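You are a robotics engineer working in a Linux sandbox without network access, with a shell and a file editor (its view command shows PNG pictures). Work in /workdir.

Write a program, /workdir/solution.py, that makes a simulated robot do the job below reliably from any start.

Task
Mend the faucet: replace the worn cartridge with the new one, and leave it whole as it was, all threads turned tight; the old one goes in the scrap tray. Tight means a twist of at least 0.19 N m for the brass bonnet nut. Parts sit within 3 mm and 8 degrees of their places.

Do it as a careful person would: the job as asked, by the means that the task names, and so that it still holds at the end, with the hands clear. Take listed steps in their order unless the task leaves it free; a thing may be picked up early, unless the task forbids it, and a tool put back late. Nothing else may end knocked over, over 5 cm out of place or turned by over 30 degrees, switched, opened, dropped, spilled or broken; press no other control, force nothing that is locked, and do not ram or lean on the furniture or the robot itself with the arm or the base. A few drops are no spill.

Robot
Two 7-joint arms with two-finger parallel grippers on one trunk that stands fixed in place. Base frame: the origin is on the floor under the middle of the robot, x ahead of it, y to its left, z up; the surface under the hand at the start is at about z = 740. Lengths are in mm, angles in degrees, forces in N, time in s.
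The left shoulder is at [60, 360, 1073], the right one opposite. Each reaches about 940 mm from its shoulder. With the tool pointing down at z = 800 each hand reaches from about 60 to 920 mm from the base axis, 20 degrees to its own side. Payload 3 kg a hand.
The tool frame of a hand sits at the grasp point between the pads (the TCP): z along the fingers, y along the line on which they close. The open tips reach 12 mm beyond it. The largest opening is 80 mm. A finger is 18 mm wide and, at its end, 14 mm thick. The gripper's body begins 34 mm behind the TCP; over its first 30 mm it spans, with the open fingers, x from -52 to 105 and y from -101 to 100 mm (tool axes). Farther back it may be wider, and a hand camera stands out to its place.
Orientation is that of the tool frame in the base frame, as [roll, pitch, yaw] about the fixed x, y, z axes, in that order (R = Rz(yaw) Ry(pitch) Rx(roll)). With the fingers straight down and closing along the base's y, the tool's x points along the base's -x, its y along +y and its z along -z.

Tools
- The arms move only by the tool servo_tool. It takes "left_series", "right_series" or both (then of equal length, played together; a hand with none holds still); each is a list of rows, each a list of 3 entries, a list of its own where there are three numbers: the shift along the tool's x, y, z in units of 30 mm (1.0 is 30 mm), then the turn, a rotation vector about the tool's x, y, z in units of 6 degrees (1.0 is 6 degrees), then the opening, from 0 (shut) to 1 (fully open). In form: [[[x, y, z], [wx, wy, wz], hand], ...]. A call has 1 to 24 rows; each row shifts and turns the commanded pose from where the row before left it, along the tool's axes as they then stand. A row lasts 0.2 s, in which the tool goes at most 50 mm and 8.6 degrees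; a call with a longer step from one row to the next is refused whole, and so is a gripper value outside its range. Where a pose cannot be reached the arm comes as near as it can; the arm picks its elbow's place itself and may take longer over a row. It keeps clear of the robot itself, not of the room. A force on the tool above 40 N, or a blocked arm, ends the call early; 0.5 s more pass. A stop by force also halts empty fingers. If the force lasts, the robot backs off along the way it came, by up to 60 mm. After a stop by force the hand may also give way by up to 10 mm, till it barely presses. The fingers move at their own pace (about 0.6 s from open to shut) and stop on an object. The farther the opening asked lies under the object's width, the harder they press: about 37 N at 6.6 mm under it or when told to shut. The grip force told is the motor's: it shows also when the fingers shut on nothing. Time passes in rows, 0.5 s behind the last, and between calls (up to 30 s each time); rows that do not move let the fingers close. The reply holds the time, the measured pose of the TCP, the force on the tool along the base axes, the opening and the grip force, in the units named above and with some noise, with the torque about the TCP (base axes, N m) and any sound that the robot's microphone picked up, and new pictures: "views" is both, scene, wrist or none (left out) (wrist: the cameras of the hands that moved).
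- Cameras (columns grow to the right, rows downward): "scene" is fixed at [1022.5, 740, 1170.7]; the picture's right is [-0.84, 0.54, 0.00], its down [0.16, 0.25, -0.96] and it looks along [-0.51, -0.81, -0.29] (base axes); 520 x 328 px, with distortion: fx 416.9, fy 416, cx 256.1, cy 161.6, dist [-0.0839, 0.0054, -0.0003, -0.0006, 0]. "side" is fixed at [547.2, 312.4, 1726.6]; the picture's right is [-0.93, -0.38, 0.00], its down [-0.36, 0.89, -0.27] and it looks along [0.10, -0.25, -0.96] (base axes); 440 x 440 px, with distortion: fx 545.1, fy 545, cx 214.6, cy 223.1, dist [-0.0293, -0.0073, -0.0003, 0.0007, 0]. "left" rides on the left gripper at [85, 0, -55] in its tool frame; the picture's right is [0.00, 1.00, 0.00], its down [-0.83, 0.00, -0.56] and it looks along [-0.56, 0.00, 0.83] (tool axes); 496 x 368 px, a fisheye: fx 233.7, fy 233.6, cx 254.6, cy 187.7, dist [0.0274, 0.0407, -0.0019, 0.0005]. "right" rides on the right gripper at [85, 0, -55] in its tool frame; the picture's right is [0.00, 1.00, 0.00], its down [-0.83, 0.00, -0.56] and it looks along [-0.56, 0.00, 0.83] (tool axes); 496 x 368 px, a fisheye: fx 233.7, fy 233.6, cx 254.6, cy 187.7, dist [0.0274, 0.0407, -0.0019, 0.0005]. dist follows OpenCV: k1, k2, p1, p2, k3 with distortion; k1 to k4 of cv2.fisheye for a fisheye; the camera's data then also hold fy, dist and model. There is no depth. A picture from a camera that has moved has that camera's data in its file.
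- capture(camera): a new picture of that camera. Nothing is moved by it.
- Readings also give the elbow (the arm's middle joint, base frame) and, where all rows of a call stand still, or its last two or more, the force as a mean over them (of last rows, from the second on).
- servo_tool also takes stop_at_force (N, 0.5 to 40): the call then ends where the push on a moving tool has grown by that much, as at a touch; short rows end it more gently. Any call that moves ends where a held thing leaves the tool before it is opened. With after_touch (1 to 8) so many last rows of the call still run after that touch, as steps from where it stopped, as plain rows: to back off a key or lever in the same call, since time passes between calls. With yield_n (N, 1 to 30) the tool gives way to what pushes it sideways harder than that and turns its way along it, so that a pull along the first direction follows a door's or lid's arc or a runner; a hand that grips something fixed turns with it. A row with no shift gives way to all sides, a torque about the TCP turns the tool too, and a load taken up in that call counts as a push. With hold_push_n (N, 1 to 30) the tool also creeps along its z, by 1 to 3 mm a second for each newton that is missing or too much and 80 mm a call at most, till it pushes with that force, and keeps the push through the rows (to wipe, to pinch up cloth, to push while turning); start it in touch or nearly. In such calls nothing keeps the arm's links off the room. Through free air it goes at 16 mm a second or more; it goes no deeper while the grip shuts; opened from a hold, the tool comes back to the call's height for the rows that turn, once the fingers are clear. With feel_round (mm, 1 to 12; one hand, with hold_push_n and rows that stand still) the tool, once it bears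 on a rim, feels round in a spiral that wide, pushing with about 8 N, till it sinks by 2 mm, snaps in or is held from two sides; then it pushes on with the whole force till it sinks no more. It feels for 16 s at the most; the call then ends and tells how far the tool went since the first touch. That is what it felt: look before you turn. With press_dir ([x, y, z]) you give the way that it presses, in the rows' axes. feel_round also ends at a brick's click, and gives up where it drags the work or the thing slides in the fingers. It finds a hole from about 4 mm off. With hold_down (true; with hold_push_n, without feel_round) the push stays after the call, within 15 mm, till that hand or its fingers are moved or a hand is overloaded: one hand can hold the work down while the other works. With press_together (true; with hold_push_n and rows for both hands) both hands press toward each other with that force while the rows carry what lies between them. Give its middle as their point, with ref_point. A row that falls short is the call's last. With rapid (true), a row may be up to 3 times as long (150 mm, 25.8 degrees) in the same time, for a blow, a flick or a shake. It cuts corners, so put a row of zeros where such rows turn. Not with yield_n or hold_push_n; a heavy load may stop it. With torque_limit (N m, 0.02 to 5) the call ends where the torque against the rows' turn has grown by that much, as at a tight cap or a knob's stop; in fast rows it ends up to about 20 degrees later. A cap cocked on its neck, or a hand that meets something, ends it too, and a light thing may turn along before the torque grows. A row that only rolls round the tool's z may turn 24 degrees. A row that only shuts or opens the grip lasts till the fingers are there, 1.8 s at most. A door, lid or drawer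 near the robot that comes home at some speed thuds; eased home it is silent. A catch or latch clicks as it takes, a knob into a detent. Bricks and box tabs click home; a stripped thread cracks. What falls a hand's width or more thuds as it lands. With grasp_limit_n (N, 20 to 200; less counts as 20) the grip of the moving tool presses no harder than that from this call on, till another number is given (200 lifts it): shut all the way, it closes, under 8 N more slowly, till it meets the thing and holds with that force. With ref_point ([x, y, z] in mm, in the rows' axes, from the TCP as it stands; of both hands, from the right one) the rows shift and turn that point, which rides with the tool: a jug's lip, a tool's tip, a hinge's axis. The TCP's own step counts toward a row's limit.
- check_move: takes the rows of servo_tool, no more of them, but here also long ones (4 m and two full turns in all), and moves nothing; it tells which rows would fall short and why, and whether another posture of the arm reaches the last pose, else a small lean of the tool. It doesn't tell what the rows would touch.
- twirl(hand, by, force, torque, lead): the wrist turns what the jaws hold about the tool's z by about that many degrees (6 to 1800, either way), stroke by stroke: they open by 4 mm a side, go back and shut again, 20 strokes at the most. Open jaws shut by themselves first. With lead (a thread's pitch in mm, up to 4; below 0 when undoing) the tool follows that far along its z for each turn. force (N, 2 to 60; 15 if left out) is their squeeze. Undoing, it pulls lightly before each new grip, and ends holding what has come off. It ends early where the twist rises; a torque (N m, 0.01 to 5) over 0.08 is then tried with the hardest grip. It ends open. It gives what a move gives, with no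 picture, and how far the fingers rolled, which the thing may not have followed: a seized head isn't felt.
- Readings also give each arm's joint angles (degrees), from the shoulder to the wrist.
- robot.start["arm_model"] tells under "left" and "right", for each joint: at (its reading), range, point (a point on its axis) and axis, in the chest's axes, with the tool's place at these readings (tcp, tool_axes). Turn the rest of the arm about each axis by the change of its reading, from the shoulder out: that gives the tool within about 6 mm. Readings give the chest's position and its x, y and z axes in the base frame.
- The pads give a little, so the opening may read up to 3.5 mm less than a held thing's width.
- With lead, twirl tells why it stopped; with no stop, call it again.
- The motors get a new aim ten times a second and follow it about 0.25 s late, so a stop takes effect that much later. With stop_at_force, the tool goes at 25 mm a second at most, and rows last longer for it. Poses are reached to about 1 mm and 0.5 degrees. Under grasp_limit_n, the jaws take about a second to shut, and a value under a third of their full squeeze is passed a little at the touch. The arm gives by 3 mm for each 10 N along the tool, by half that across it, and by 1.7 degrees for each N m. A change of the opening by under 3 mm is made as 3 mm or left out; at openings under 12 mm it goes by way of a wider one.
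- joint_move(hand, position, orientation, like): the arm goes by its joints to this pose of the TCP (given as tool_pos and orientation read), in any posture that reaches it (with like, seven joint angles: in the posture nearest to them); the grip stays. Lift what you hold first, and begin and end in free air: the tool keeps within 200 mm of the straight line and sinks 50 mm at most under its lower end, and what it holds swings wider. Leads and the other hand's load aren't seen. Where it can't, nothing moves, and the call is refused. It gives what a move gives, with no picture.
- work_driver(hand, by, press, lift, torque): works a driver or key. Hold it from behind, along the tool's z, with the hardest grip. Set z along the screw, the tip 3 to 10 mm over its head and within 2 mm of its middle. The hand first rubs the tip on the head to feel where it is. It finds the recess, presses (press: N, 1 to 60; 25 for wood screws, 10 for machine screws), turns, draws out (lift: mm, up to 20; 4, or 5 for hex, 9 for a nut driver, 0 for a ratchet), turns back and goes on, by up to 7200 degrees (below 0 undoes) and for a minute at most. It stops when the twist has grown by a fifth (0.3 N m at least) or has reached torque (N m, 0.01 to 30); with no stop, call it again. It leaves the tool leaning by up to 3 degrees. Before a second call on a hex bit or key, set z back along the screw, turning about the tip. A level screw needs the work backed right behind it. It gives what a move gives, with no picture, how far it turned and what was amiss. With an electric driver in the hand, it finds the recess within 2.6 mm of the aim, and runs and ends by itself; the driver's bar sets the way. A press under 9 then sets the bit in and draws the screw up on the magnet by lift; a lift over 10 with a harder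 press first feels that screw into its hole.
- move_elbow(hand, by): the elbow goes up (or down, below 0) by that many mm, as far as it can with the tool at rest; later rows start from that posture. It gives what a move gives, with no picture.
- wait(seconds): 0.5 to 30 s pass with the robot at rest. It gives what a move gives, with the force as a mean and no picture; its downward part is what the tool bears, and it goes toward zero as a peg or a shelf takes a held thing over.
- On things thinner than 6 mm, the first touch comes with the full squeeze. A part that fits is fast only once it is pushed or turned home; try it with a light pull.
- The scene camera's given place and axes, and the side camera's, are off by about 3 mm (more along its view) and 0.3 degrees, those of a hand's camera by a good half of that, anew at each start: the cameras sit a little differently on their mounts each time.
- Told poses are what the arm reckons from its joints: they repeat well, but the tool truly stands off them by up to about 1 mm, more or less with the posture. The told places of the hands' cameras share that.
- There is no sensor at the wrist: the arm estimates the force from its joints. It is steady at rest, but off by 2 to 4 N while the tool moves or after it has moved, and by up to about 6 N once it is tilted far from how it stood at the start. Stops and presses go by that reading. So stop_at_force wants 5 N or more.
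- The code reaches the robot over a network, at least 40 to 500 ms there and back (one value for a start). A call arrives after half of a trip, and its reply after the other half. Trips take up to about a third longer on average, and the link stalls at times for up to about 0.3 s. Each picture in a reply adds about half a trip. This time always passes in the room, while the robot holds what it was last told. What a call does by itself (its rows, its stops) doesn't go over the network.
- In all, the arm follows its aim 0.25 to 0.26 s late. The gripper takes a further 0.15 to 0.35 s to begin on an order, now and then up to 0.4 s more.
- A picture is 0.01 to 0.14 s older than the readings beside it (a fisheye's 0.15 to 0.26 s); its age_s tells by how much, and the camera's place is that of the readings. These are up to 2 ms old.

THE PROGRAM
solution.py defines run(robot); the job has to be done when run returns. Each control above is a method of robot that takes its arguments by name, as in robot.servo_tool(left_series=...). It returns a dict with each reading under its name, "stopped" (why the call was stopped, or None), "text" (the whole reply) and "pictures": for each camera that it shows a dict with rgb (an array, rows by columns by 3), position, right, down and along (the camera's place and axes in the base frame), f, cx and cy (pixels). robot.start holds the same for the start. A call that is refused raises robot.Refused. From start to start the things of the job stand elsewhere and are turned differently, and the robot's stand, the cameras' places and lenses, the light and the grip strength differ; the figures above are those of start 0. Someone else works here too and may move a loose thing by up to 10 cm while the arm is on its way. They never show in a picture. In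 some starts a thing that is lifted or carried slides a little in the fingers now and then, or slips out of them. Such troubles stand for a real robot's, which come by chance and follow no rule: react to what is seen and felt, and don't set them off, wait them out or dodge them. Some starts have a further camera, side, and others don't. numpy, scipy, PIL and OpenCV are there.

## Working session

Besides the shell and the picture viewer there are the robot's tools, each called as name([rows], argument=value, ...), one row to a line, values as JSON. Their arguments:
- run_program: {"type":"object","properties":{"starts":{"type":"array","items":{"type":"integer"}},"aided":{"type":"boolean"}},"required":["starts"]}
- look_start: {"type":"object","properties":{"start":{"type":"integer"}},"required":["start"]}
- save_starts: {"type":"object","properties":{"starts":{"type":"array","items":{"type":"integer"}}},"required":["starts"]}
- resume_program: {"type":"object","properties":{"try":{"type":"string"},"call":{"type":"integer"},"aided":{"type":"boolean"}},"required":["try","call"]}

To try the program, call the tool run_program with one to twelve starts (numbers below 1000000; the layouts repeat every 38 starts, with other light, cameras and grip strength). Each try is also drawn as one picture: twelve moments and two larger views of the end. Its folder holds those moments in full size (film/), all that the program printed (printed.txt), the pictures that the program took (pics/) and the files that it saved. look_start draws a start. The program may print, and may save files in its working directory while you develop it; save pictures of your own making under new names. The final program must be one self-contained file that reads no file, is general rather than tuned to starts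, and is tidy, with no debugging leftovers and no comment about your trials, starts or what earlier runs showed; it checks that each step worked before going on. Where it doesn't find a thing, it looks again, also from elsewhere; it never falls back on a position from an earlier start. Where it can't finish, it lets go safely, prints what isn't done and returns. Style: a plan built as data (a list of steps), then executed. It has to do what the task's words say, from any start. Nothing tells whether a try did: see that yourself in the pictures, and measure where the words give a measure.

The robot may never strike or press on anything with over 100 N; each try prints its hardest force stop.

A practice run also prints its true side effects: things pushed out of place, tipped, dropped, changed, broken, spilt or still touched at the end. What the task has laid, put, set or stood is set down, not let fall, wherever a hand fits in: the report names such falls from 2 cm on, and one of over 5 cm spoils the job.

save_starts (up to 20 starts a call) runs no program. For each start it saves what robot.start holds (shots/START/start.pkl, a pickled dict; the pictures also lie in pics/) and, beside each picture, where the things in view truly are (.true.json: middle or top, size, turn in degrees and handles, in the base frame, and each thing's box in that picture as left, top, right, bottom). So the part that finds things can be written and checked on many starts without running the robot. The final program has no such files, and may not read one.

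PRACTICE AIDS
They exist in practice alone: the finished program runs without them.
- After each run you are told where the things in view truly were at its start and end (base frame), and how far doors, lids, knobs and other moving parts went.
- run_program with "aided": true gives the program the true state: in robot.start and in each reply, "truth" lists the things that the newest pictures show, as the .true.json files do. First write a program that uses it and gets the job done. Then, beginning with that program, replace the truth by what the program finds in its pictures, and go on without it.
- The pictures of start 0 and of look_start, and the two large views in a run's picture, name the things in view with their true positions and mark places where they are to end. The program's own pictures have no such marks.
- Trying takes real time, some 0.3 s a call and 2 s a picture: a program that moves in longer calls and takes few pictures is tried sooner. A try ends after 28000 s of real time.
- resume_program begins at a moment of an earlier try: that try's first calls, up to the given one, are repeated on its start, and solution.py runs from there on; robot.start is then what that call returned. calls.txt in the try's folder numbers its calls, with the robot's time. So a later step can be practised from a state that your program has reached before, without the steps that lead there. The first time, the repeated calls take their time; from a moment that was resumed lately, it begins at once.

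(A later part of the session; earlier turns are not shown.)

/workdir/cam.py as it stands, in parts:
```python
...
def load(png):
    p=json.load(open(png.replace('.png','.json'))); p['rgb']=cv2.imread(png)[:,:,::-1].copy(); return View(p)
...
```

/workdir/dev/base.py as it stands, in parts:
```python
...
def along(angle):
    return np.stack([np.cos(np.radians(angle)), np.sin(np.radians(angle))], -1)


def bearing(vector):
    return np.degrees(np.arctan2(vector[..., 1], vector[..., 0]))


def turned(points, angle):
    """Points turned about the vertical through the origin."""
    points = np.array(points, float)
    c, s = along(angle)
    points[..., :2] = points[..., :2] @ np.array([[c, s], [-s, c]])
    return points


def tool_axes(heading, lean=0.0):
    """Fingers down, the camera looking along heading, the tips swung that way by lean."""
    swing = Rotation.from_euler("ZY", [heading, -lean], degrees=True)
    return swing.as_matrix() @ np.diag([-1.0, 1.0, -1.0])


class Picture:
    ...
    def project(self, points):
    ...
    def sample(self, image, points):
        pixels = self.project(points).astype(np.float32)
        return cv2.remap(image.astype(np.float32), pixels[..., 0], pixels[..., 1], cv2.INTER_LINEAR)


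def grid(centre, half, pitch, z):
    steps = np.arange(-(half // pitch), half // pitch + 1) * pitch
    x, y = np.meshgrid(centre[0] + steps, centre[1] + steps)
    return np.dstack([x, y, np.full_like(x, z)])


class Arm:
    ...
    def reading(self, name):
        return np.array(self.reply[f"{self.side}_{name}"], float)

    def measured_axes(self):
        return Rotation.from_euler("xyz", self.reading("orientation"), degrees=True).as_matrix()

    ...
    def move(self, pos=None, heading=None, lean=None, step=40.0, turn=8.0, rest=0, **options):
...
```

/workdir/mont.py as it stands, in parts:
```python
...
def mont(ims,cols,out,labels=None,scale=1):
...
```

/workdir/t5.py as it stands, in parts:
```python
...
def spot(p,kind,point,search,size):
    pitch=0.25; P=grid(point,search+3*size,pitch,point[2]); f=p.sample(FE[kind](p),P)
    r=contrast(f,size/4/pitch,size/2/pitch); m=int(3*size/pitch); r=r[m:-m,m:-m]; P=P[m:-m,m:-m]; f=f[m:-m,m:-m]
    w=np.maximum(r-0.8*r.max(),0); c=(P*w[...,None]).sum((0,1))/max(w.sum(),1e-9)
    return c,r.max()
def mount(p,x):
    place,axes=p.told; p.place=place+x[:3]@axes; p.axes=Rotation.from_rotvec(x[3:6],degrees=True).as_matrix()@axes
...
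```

View /workdir/view/a.png

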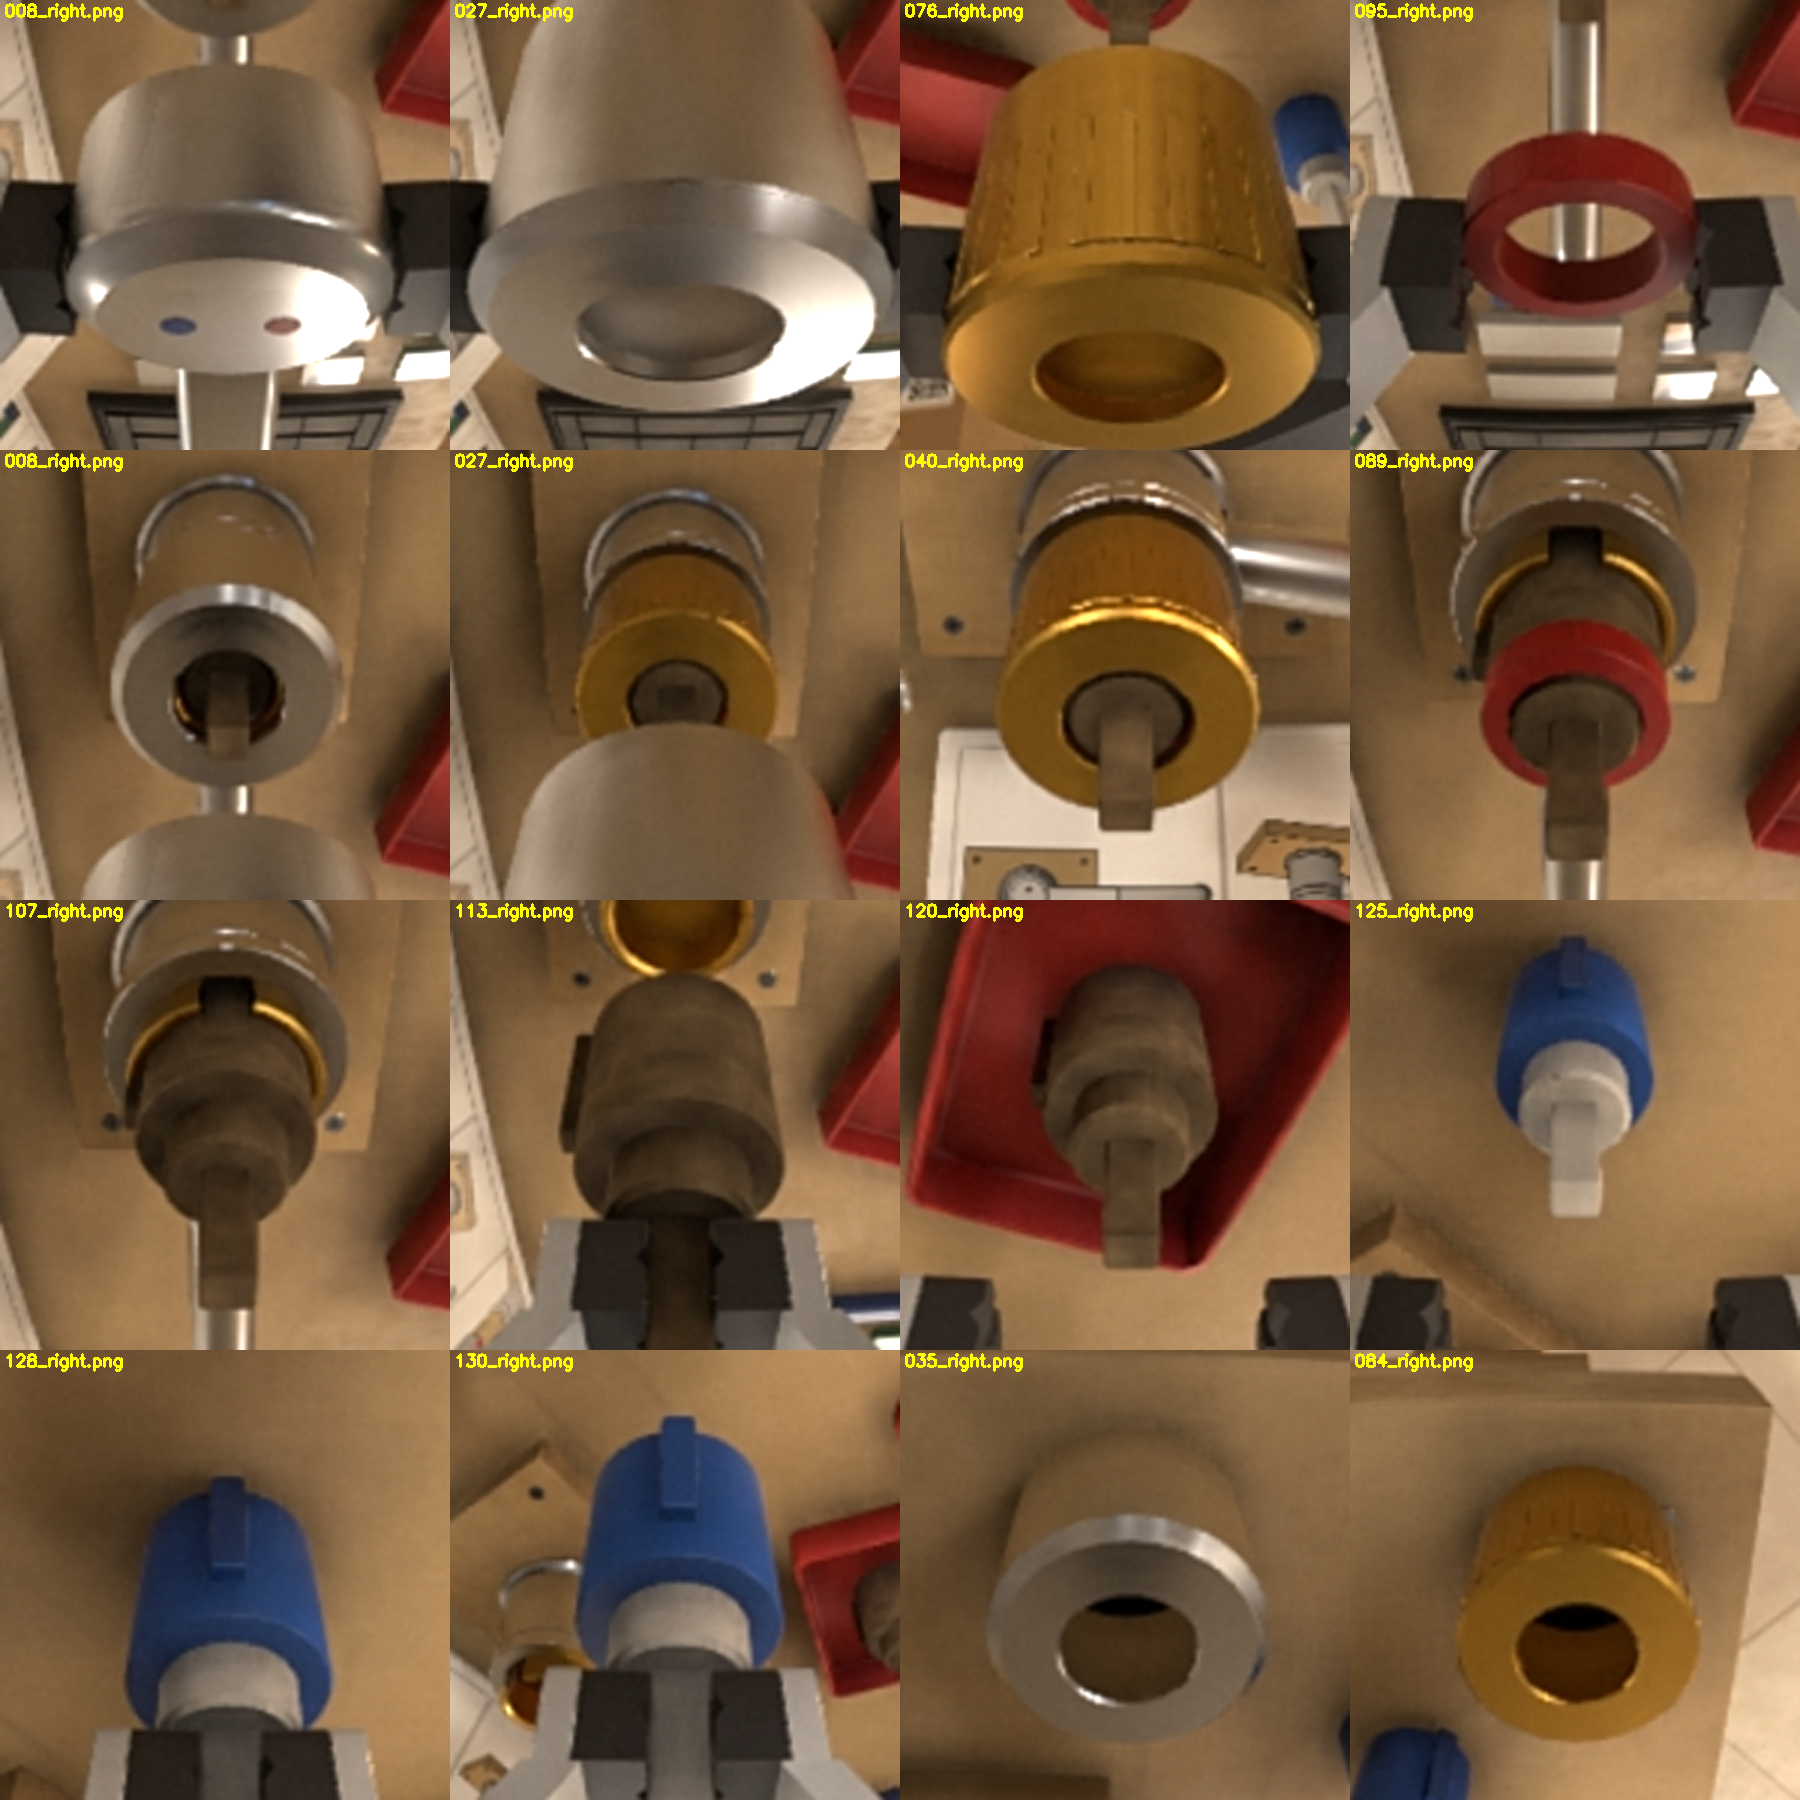

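```bash
cd /workdir; cat > t9.py <<'E'
from dev.data import *
from base import *
from t5 import spot,mount
import json
def pic(run,n):
    f=f'runs/{run:03d}_start0/pics/{n:03d}_right'; d=json.load(open(f+'.json')); d['rgb']=cv2.imread(f+'.png')[:,:,::-1].copy(); return Picture(d)
F=np.array([618.8,-60.]); a=45
pts=[('red',(1.6,7,889.1),5),('blue',(1.6,-7,889.1),5)]+[('screw',(u,v,756.8),7) for u,v in ((-57,-37),(-57,37),(57,37),(57,-37))]
def cal():
    obs=[]
    for run,ns in ((3,(2,4,7,9,13,15,18,20)),(15,(40,76,89,95,107))):
      for n in ns:
        p=pic(run,n)
        for k,(kind,q,size) in enumerate(pts):
            if run!=3 and k<2: continue
            Q=turned(q,a)+[*F,0]; c,st=spot(p,kind,Q,5,size)
            ring=grid(c,7,1,c[2]); t=p.sample(p.tint[...,1],ring); border=np.r_[t[0],t[-1],t[:,0],t[:,-1]]
            if st>(0.03 if kind=='screw' else 0.15) and (kind!='screw' or border.min()>0.27): obs.append((p,k,p.project(c)))
    def res(x):
        out=[]
        for p,k,uv in obs:
            mount(p,x); q=np.array(pts[k][1])+(x[9:12] if k<2 else 0)
            out.append((p.project(turned(q,a+x[8])+[F[0]+x[6],F[1]+x[7],0])-uv)/0.25)
        return np.concatenate(out+[x[:3]/2,x[3:6]/0.17,x[9:12]/0.5])
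    r=least_squares(res,np.zeros(12),loss='soft_l1'); return r,len(obs)
if __name__=='__main__':
    r,n=cal(); print(r.x,n,np.median(np.abs(r.fun))*0.25); np.save('cal0.npy',r.x)
    for run in (15,17,19):
        for f in sorted(glob.glob(f'runs/{run:03d}_start0/pics/*_right.json'))[1:]:
            d=json.load(open(f)); al=np.array(d['along']); h=bearing(al); tcp=np.array(d['position'])+[*(85*along(h)),-55]
            print(run,f[-14:-11],tcp.round(0),round(h),end=' | ')
E
python3 t9.py
```

```text
[-0.99 -0.08  1.3   0.1  -0.16  0.1  -1.07 -0.1  -0.1   0.08 -0.17 -0.78] 47 0.2317322182967132
15 008 [618. -60. 945.] 45 | 15 016 [ 541. -209.  839.] 45 | 15 021 [618. -60. 900.] 45 | 15 027 [618. -60. 945.] 45 | 15 035 [ 466. -135.  840.] 45 | 15 040 [618. -60. 900.] -45 | 15 076 [618. -60. 946.] 135 | 15 084 [368. -42. 840.] 45 | 15 089 [618. -59. 889.] 45 | 15 092 [618. -60. 854.] 45 | 15 095 [618. -60. 944.] 45 | 15 102 [498.  96. 840.] 135 | 15 107 [618. -60. 889.] 45 | 15 113 [618. -60. 944.] 45 | 15 120 [601. 104. 840.] 45 | 15 125 [453. -25. 850.] 7 | 15 128 [453. -26. 804.] 7 | 15 130 [453. -25. 950.] 7 | 17 140 [619. -60. 950.] 135 | 17 143 [498.  94. 800.] 135 | 17 150 [619. -59. 900.] 45 | 17 155 [620. -59. 900.] 45 | 17 159 [368. -42. 821.] 45 | 17 166 [620. -60. 915.] 135 | 17 168 [618. -61. 850.] 136 | 19 229 [ 466. -134.  778.] 45 | 19 234 [618. -60. 919.] 45 | 19 271 [618. -61. 949.] 45 | 19 275 [ 540. -209.  828.] 45 | 19 278 [ 540. -209.  760.] 45 | 19 282 [618. -61. 919.] 45 | 19 317 [619. -60. 882.] 45 | 19 322 [619. -60. 881.] 45 | 19 326 [618. -60. 949.] 45 | 
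```

```bash
cd /workdir; cat > t10.py <<'E'
from t9 import *
X=np.load('cal0.npy'); F1=F+X[6:8]
def grads(p):
    im=cv2.GaussianBlur(p.rgb.astype(np.float32),(0,0),0.7); m=cv2.GaussianBlur(im.mean(2),(0,0),3)[...,None]+25
    return cv2.Sobel(im,-1,1,0)/8/m,cv2.Sobel(im,-1,0,1)/8/m
def resp(p,c,rs,zs,lo,hi):
    gx,gy=grads(p); to=bearing(p.place[:2]-c[:2]); ang=to+np.r_[np.arange(lo,hi,4.),-np.arange(lo,hi,4.)]
    R,Z=np.meshgrid(rs,zs); R=R.ravel()[:,None]; Z=Z.ravel()[:,None]
    f=lambda A:np.dstack([c[0]+R*along(A)[:,0],c[1]+R*along(A)[:,1],c[2]+Z+0*A])
    P=f(ang); t=p.project(f(ang+0.5))-p.project(P); t/=np.linalg.norm(t,axis=2)[...,None]
    g=np.linalg.norm(p.sample(gx,P)*t[...,1:]-p.sample(gy,P)*t[...,:1],axis=2)
    return np.minimum(g,0.12).mean(1).reshape(len(zs),len(rs))
def tcp(p): h=bearing(p.told[1][2]); return p.told[0]+[*(85*along(h)),-55]
S={'lever':(861,882,[(3,7,'f'),(3,13,'f'),(15,8,'h'),(19,317,'h'),(15,16,'b'),(19,275,'b')]),
   'dome':(810,848,[(15,8,'f'),(15,21,'f'),(15,27,'h'),(19,234,'h'),(15,35,'b'),(19,229,'b')]),
   'nut':(812,843,[(15,40,'f'),(15,27,'f'),(15,76,'h'),(17,166,'h'),(15,84,'b'),(17,159,'b')]),
   'ring':(840,854.5,[(15,89,'f'),(15,92,'f'),(15,95,'h'),(17,150,'h'),(15,102,'b'),(17,143,'b')]),
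   'cart':(802,866,[(15,107,'f'),(17,140,'f'),(15,113,'h'),(15,130,'h'),(15,125,'b'),(15,128,'b')])}
if __name__=='__main__':
  ims=[];lab=[]
  for name,(seat,g,L) in S.items():
    rs=np.arange(5,31,.2); zs=np.arange(54,-4,-.2)
    for run,n,k in L:
        p=pic(run,n); mount(p,X); T=tcp(p)
        c={'f':np.r_[F1,seat],'h':T-[0,0,g-seat],'b':np.r_[T[:2],740]}[k]
        im=np.dstack([resp(p,c,rs,zs,lo,hi) for lo,hi in ((120,180),(60,120),(0,60))])
        im=np.clip(im/0.12*255,0,255).astype(np.uint8); im=cv2.resize(im,None,fx=1.2,fy=1.2)
        for z in range(0,55,10): cv2.line(im,(0,int((54-z)*6)),(6,int((54-z)*6)),(255,255,255))
        for r in range(10,31,5): cv2.line(im,(int((r-5)*6),340),(int((r-5)*6),348),(255,255,255))
        ims.append(im); lab.append(f'{name}{n}{k}')
  mont(ims,12,'view/a.png',lab)
E
python3 t10.py
```

```text
Traceback (most recent call last):
  File "/workdir/t10.py", line 26, in <module>
    im=np.dstack([resp(p,c,rs,zs,lo,hi) for lo,hi in ((120,180),(60,120),(0,60))])
                  ~~~~^^^^^^^^^^^^^^^^^
  File "/workdir/t10.py", line 11, in resp
    g=np.linalg.norm(p.sample(gx,P)*t[...,1:]-p.sample(gy,P)*t[...,:1],axis=2)
                     ~~~~~~~~^^^^^^
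  File "/workdir/dev/base.py", line 72, in sample
    return cv2.remap(image.astype(np.float32), pixels[..., 0], pixels[..., 1], cv2.INTER_LINEAR)
           ~~~~~~~~~^^^^^^^^^^^^^^^^^^^^^^^^^^^^^^^^^^^^^^^^^^^^^^^^^^^^^^^^^^^^^^^^^^^^^^^^^^^^
cv2.error: OpenCV(4.12.0) /io/opencv/modules/imgproc/src/imgwarp.cpp:1713: error: (-215:Assertion failed) dst.cols < SHRT_MAX && dst.rows < SHRT_MAX && src.cols < SHRT_MAX && src.rows < SHRT_MAX in function 'remap'
```

View /workdir/view/a.png

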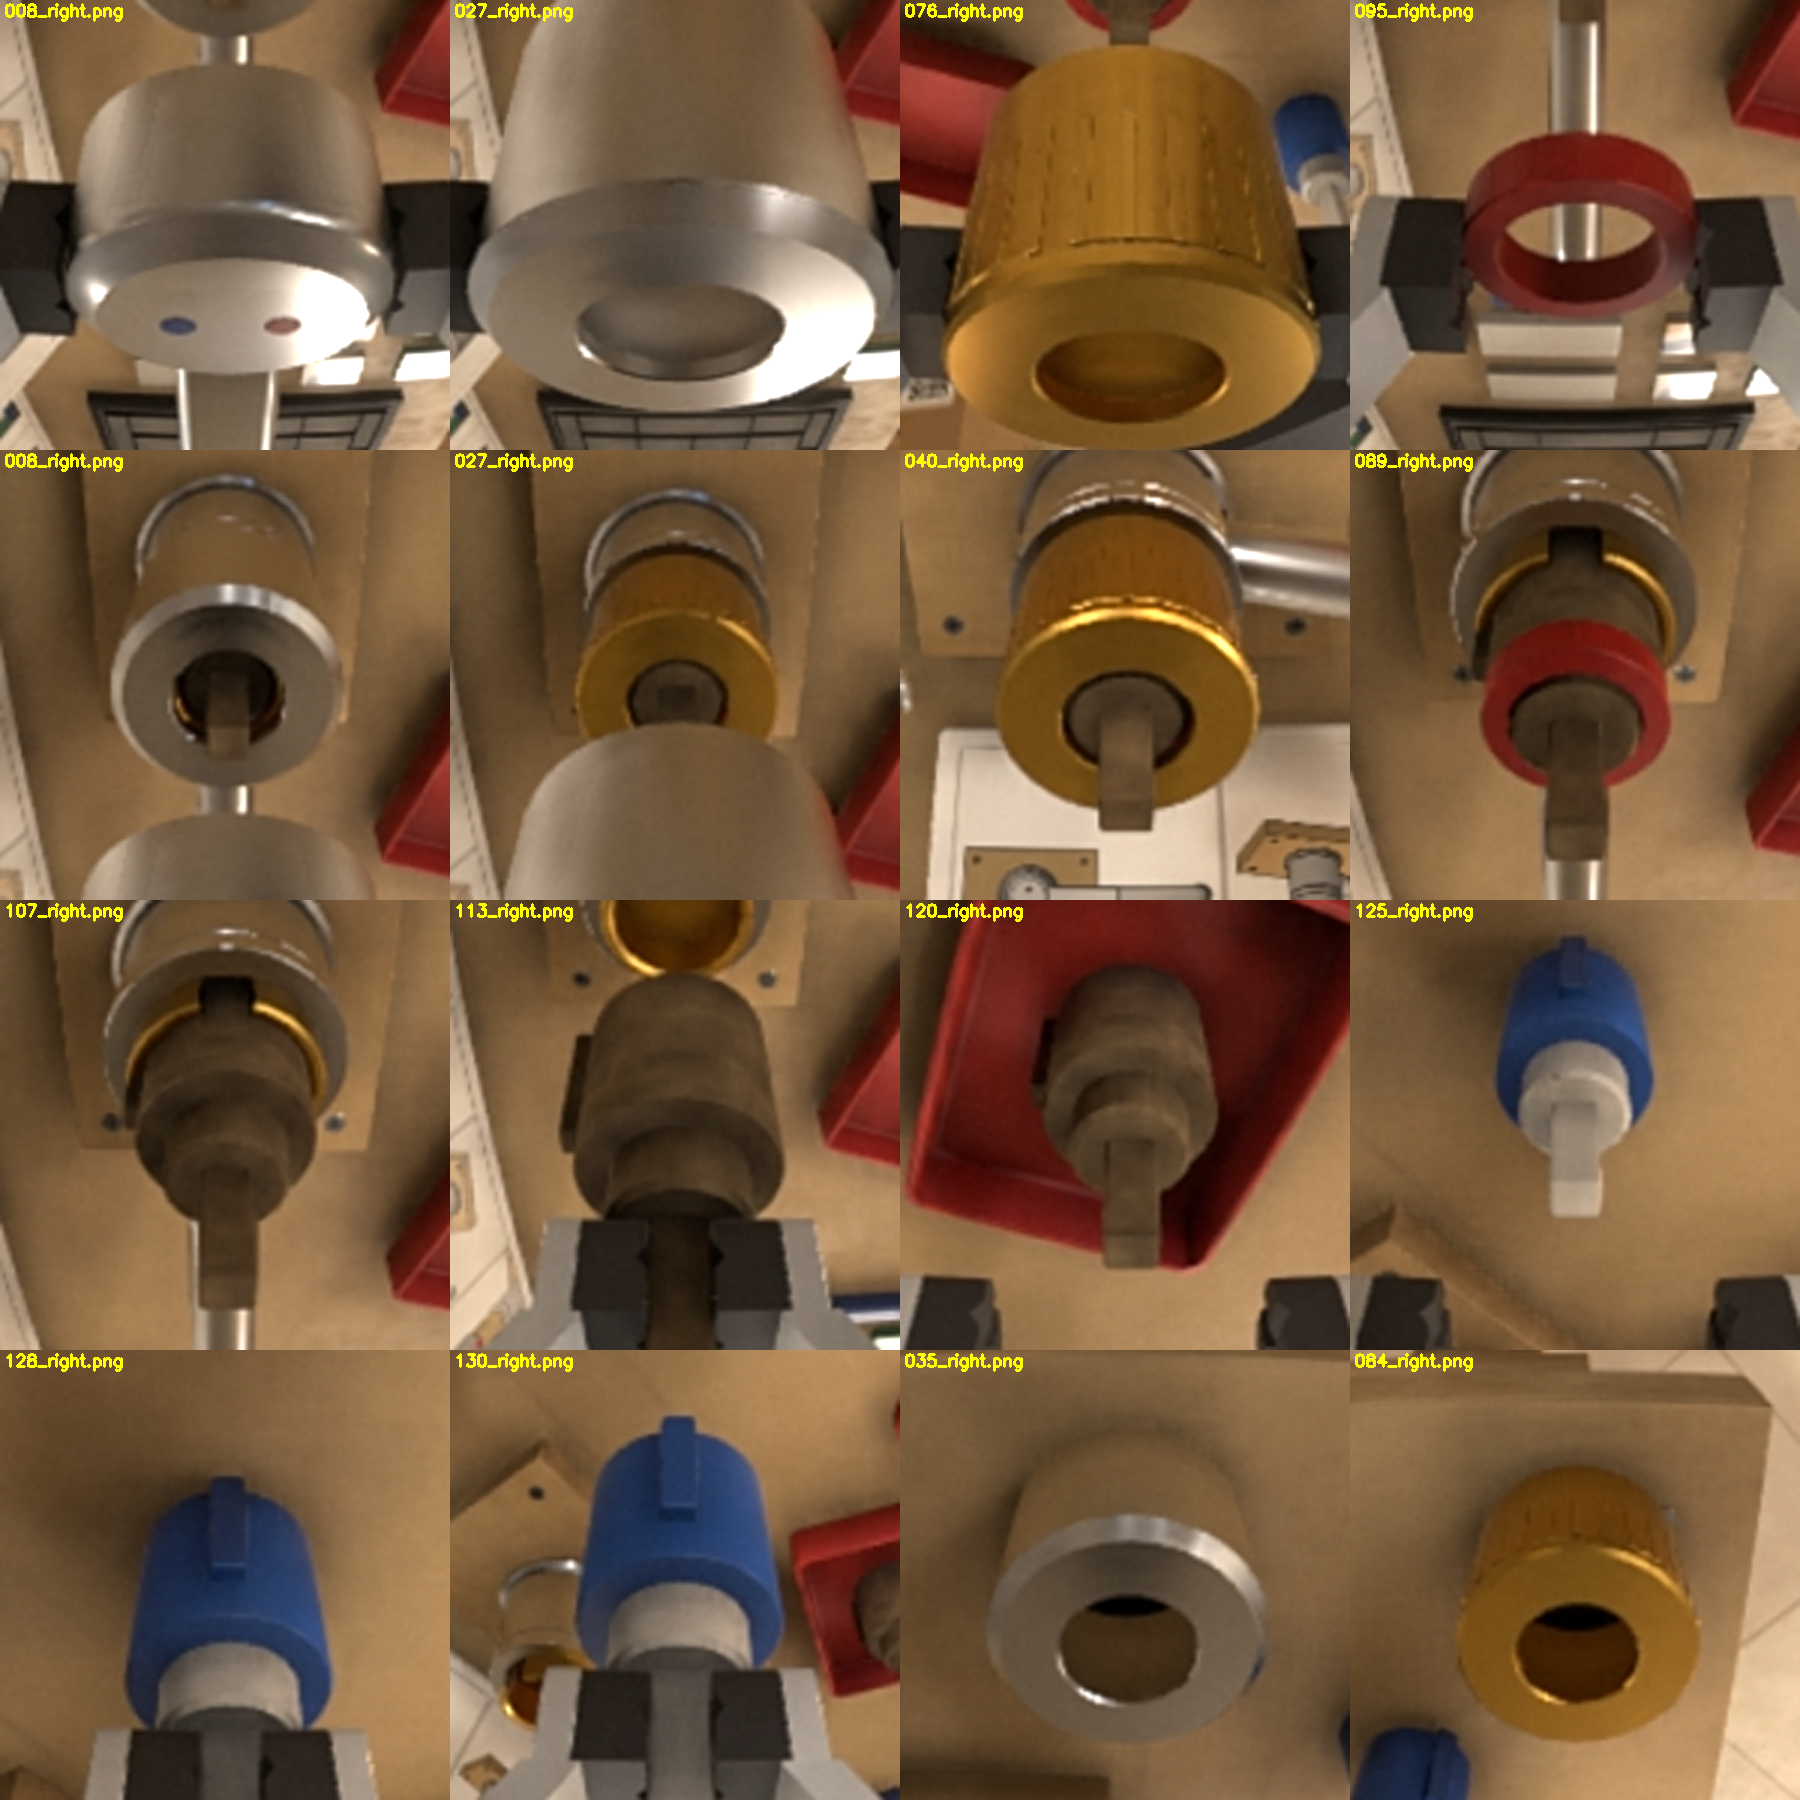

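```bash
cd /workdir; sed -i 's/np.arange(5,31,.2); zs=np.arange(54,-4,-.2)/np.arange(5,31,.25); zs=np.arange(54,-4,-.25)/; s/fx=1.2,fy=1.2/fx=1.5,fy=1.5/' t10.py; python3 t10.py && echo ok
```

```text
ok
```

View /workdir/view/a.png

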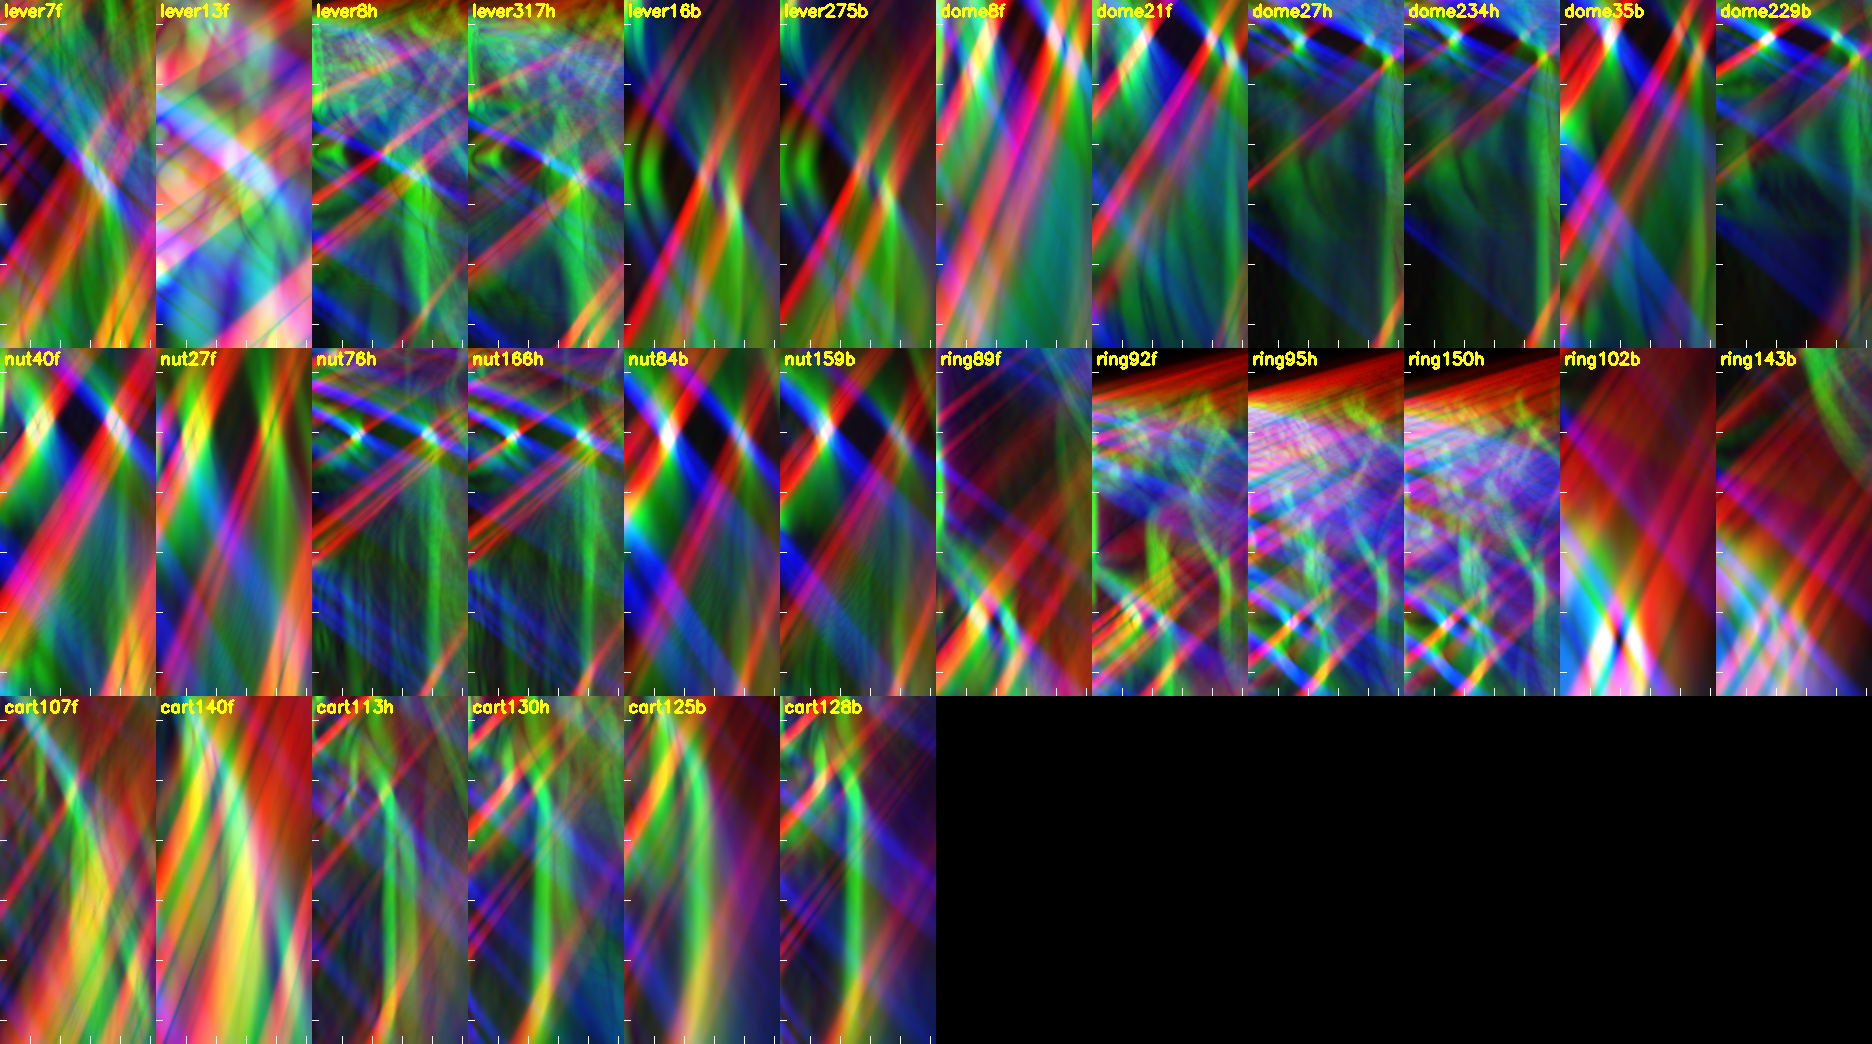

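```bash
cd /workdir; cat > solution.py <<'E'
import sys; sys.path.insert(0,'/workdir/dev')
from base import *
np.set_printoptions(precision=2,suppress=True)
def run(robot):
    a=Arm(robot,'right'); G=np.array([560,-150.,960])
    def show(t,cam=False):
        s=''
        if cam:
            d=robot.capture(camera='right')['pictures']['right']; u,_,vt=np.linalg.svd([d['right'],d['down'],d['along']]); M=u@vt
            c,sn=np.cos(np.radians(34)),np.sin(np.radians(34)); N=np.array([[0,1,0],[-c,0,-sn],[-sn,0,c]]); R=M.T@N
            s=f"cam->tcp {np.array(d['position'])-R@[85,0,-55]-G} {Rotation.from_matrix(R@tool_axes(a.heading).T).as_rotvec(degrees=True)}"
        print(t,a.reading('tool_pos')-G,Rotation.from_matrix(a.measured_axes()@tool_axes(a.heading).T).as_rotvec(degrees=True),s)
    a.move([*a.pos[:2],1050]); a.move([*G[:2],1050],100); a.move(G,rest=1); show('arr',1)
    for i in range(3): a.move(); show('still',1)
    for i in range(4):
        e=G-a.reading('tool_pos'); a.move(a.pos+[*e[:2],0],rest=1); show('trim')
    for i in range(3):
        G[2]-=8; a.move([*a.pos[:2],G[2]],step=3,stop_at_force=7); show('down')
    for d in ((.5,0),(0,.5),(-.5,0),(-.5,0),(0,-.5),(0,-.5),(.5,0)):
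        G[:2]+=d; a.move(a.pos+[*d,5],step=3); a.move(a.pos-[0,0,5],step=3,stop_at_force=7); show('shift')
E
```

```text
(no output)
```

run_program(starts=[0], aided=true)

```text
start 0: the program ran to its end; ended at 37 s after 31 calls; force stops 0; side effects: none; picture: runs/021_start0/film.png
truly, at the start (base frame, mm): new cartridge middle [454.0, -26.0, 777.0], turned 97.0 degrees; faucet lever middle [644.0, -35.0, 879.0], turned -135.0 degrees; chrome dome middle [619.0, -60.0, 834.0], turned -135.0 degrees; scrap tray top [601.0, 104.0, 744.0], turned -153.0 degrees; scrap tray middle [601.0, 104.0, 752.0], turned -153.0 degrees; faucet leaflet middle [849.0, -96.0, 873.0], turned -134.0 degrees; blue liner tile middle [745.0, 250.0, 748.0], turned -45.0 degrees; green tile middle [764.0, 320.0, 745.0], turned -135.0 degrees
truly, at the end (base frame, mm): new cartridge middle [454.0, -26.0, 777.0], turned 97.0 degrees; faucet lever middle [644.0, -35.0, 879.0], turned -135.0 degrees; chrome dome middle [619.0, -60.0, 834.0], turned -135.0 degrees; scrap tray top [601.0, 104.0, 744.0], turned -153.0 degrees; faucet leaflet middle [849.0, -96.0, 873.0], turned -134.0 degrees; scrap tray middle [601.0, 104.0, 752.0], turned -153.0 degrees; blue liner tile middle [745.0, 250.0, 748.0], turned -45.0 degrees; green tile middle [764.0, 320.0, 745.0], turned -135.0 degrees
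arr [-0.4  0.5  0. ] [0.16 0.23 0.  ] cam->tcp [-0.51  0.81  0.21] [ 0.31  0.21 -0.03]
still [-0.3  0.5  0.3] [0.18 0.13 0.  ] cam->tcp [-0.5   0.72  0.31] [ 0.31  0.2  -0.04]
still [-0.3  0.5  0.3] [0.18 0.13 0.  ] cam->tcp [-0.4   0.72  0.31] [ 0.31  0.2  -0.04]
still [-0.3  0.5  0.3] [0.18 0.13 0.  ] cam->tcp [-0.4   0.72  0.31] [ 0.31  0.2  -0.04]
trim [ 0.5 -0.2  0.4] [0.18 0.13 0.  ] 
trim [ 0.  -0.1  0.3] [0.18 0.13 0.  ] 
trim [ 0.  -0.1  0.2] [0.18 0.13 0.  ] 
trim [ 0.  -0.1  0.2] [0.18 0.13 0.  ] 
down [ 0.2 -0.1  0.1] [0.18 0.13 0.  ] 
down [-0.1  0.  -0.8] [0.16 0.23 0.  ] 
down [ 0.6  0.1 -0.1] [0.18 0.13 0.  ] 
shift [ 0.1  0.1 -0.2] [0.18 0.13 0.  ] 
shift [-0.2 -0.1 -0.2] [0.18 0.13 0.  ] 
shift [-0.4  0.3 -0.3] [0.16 0.23 0.  ] 
shift [-0.3 -0.1 -0.5] [0.18 0.13 0.  ] 
shift [-0.1  0.1 -0.6] [0.18 0.13 0.  ] 
shift [-0.3 -0.1 -0.6] [0.18 0.13 0.  ] 
shift [-0.1  0.2 -0.4] [0.18 0.13 0.  ]
```

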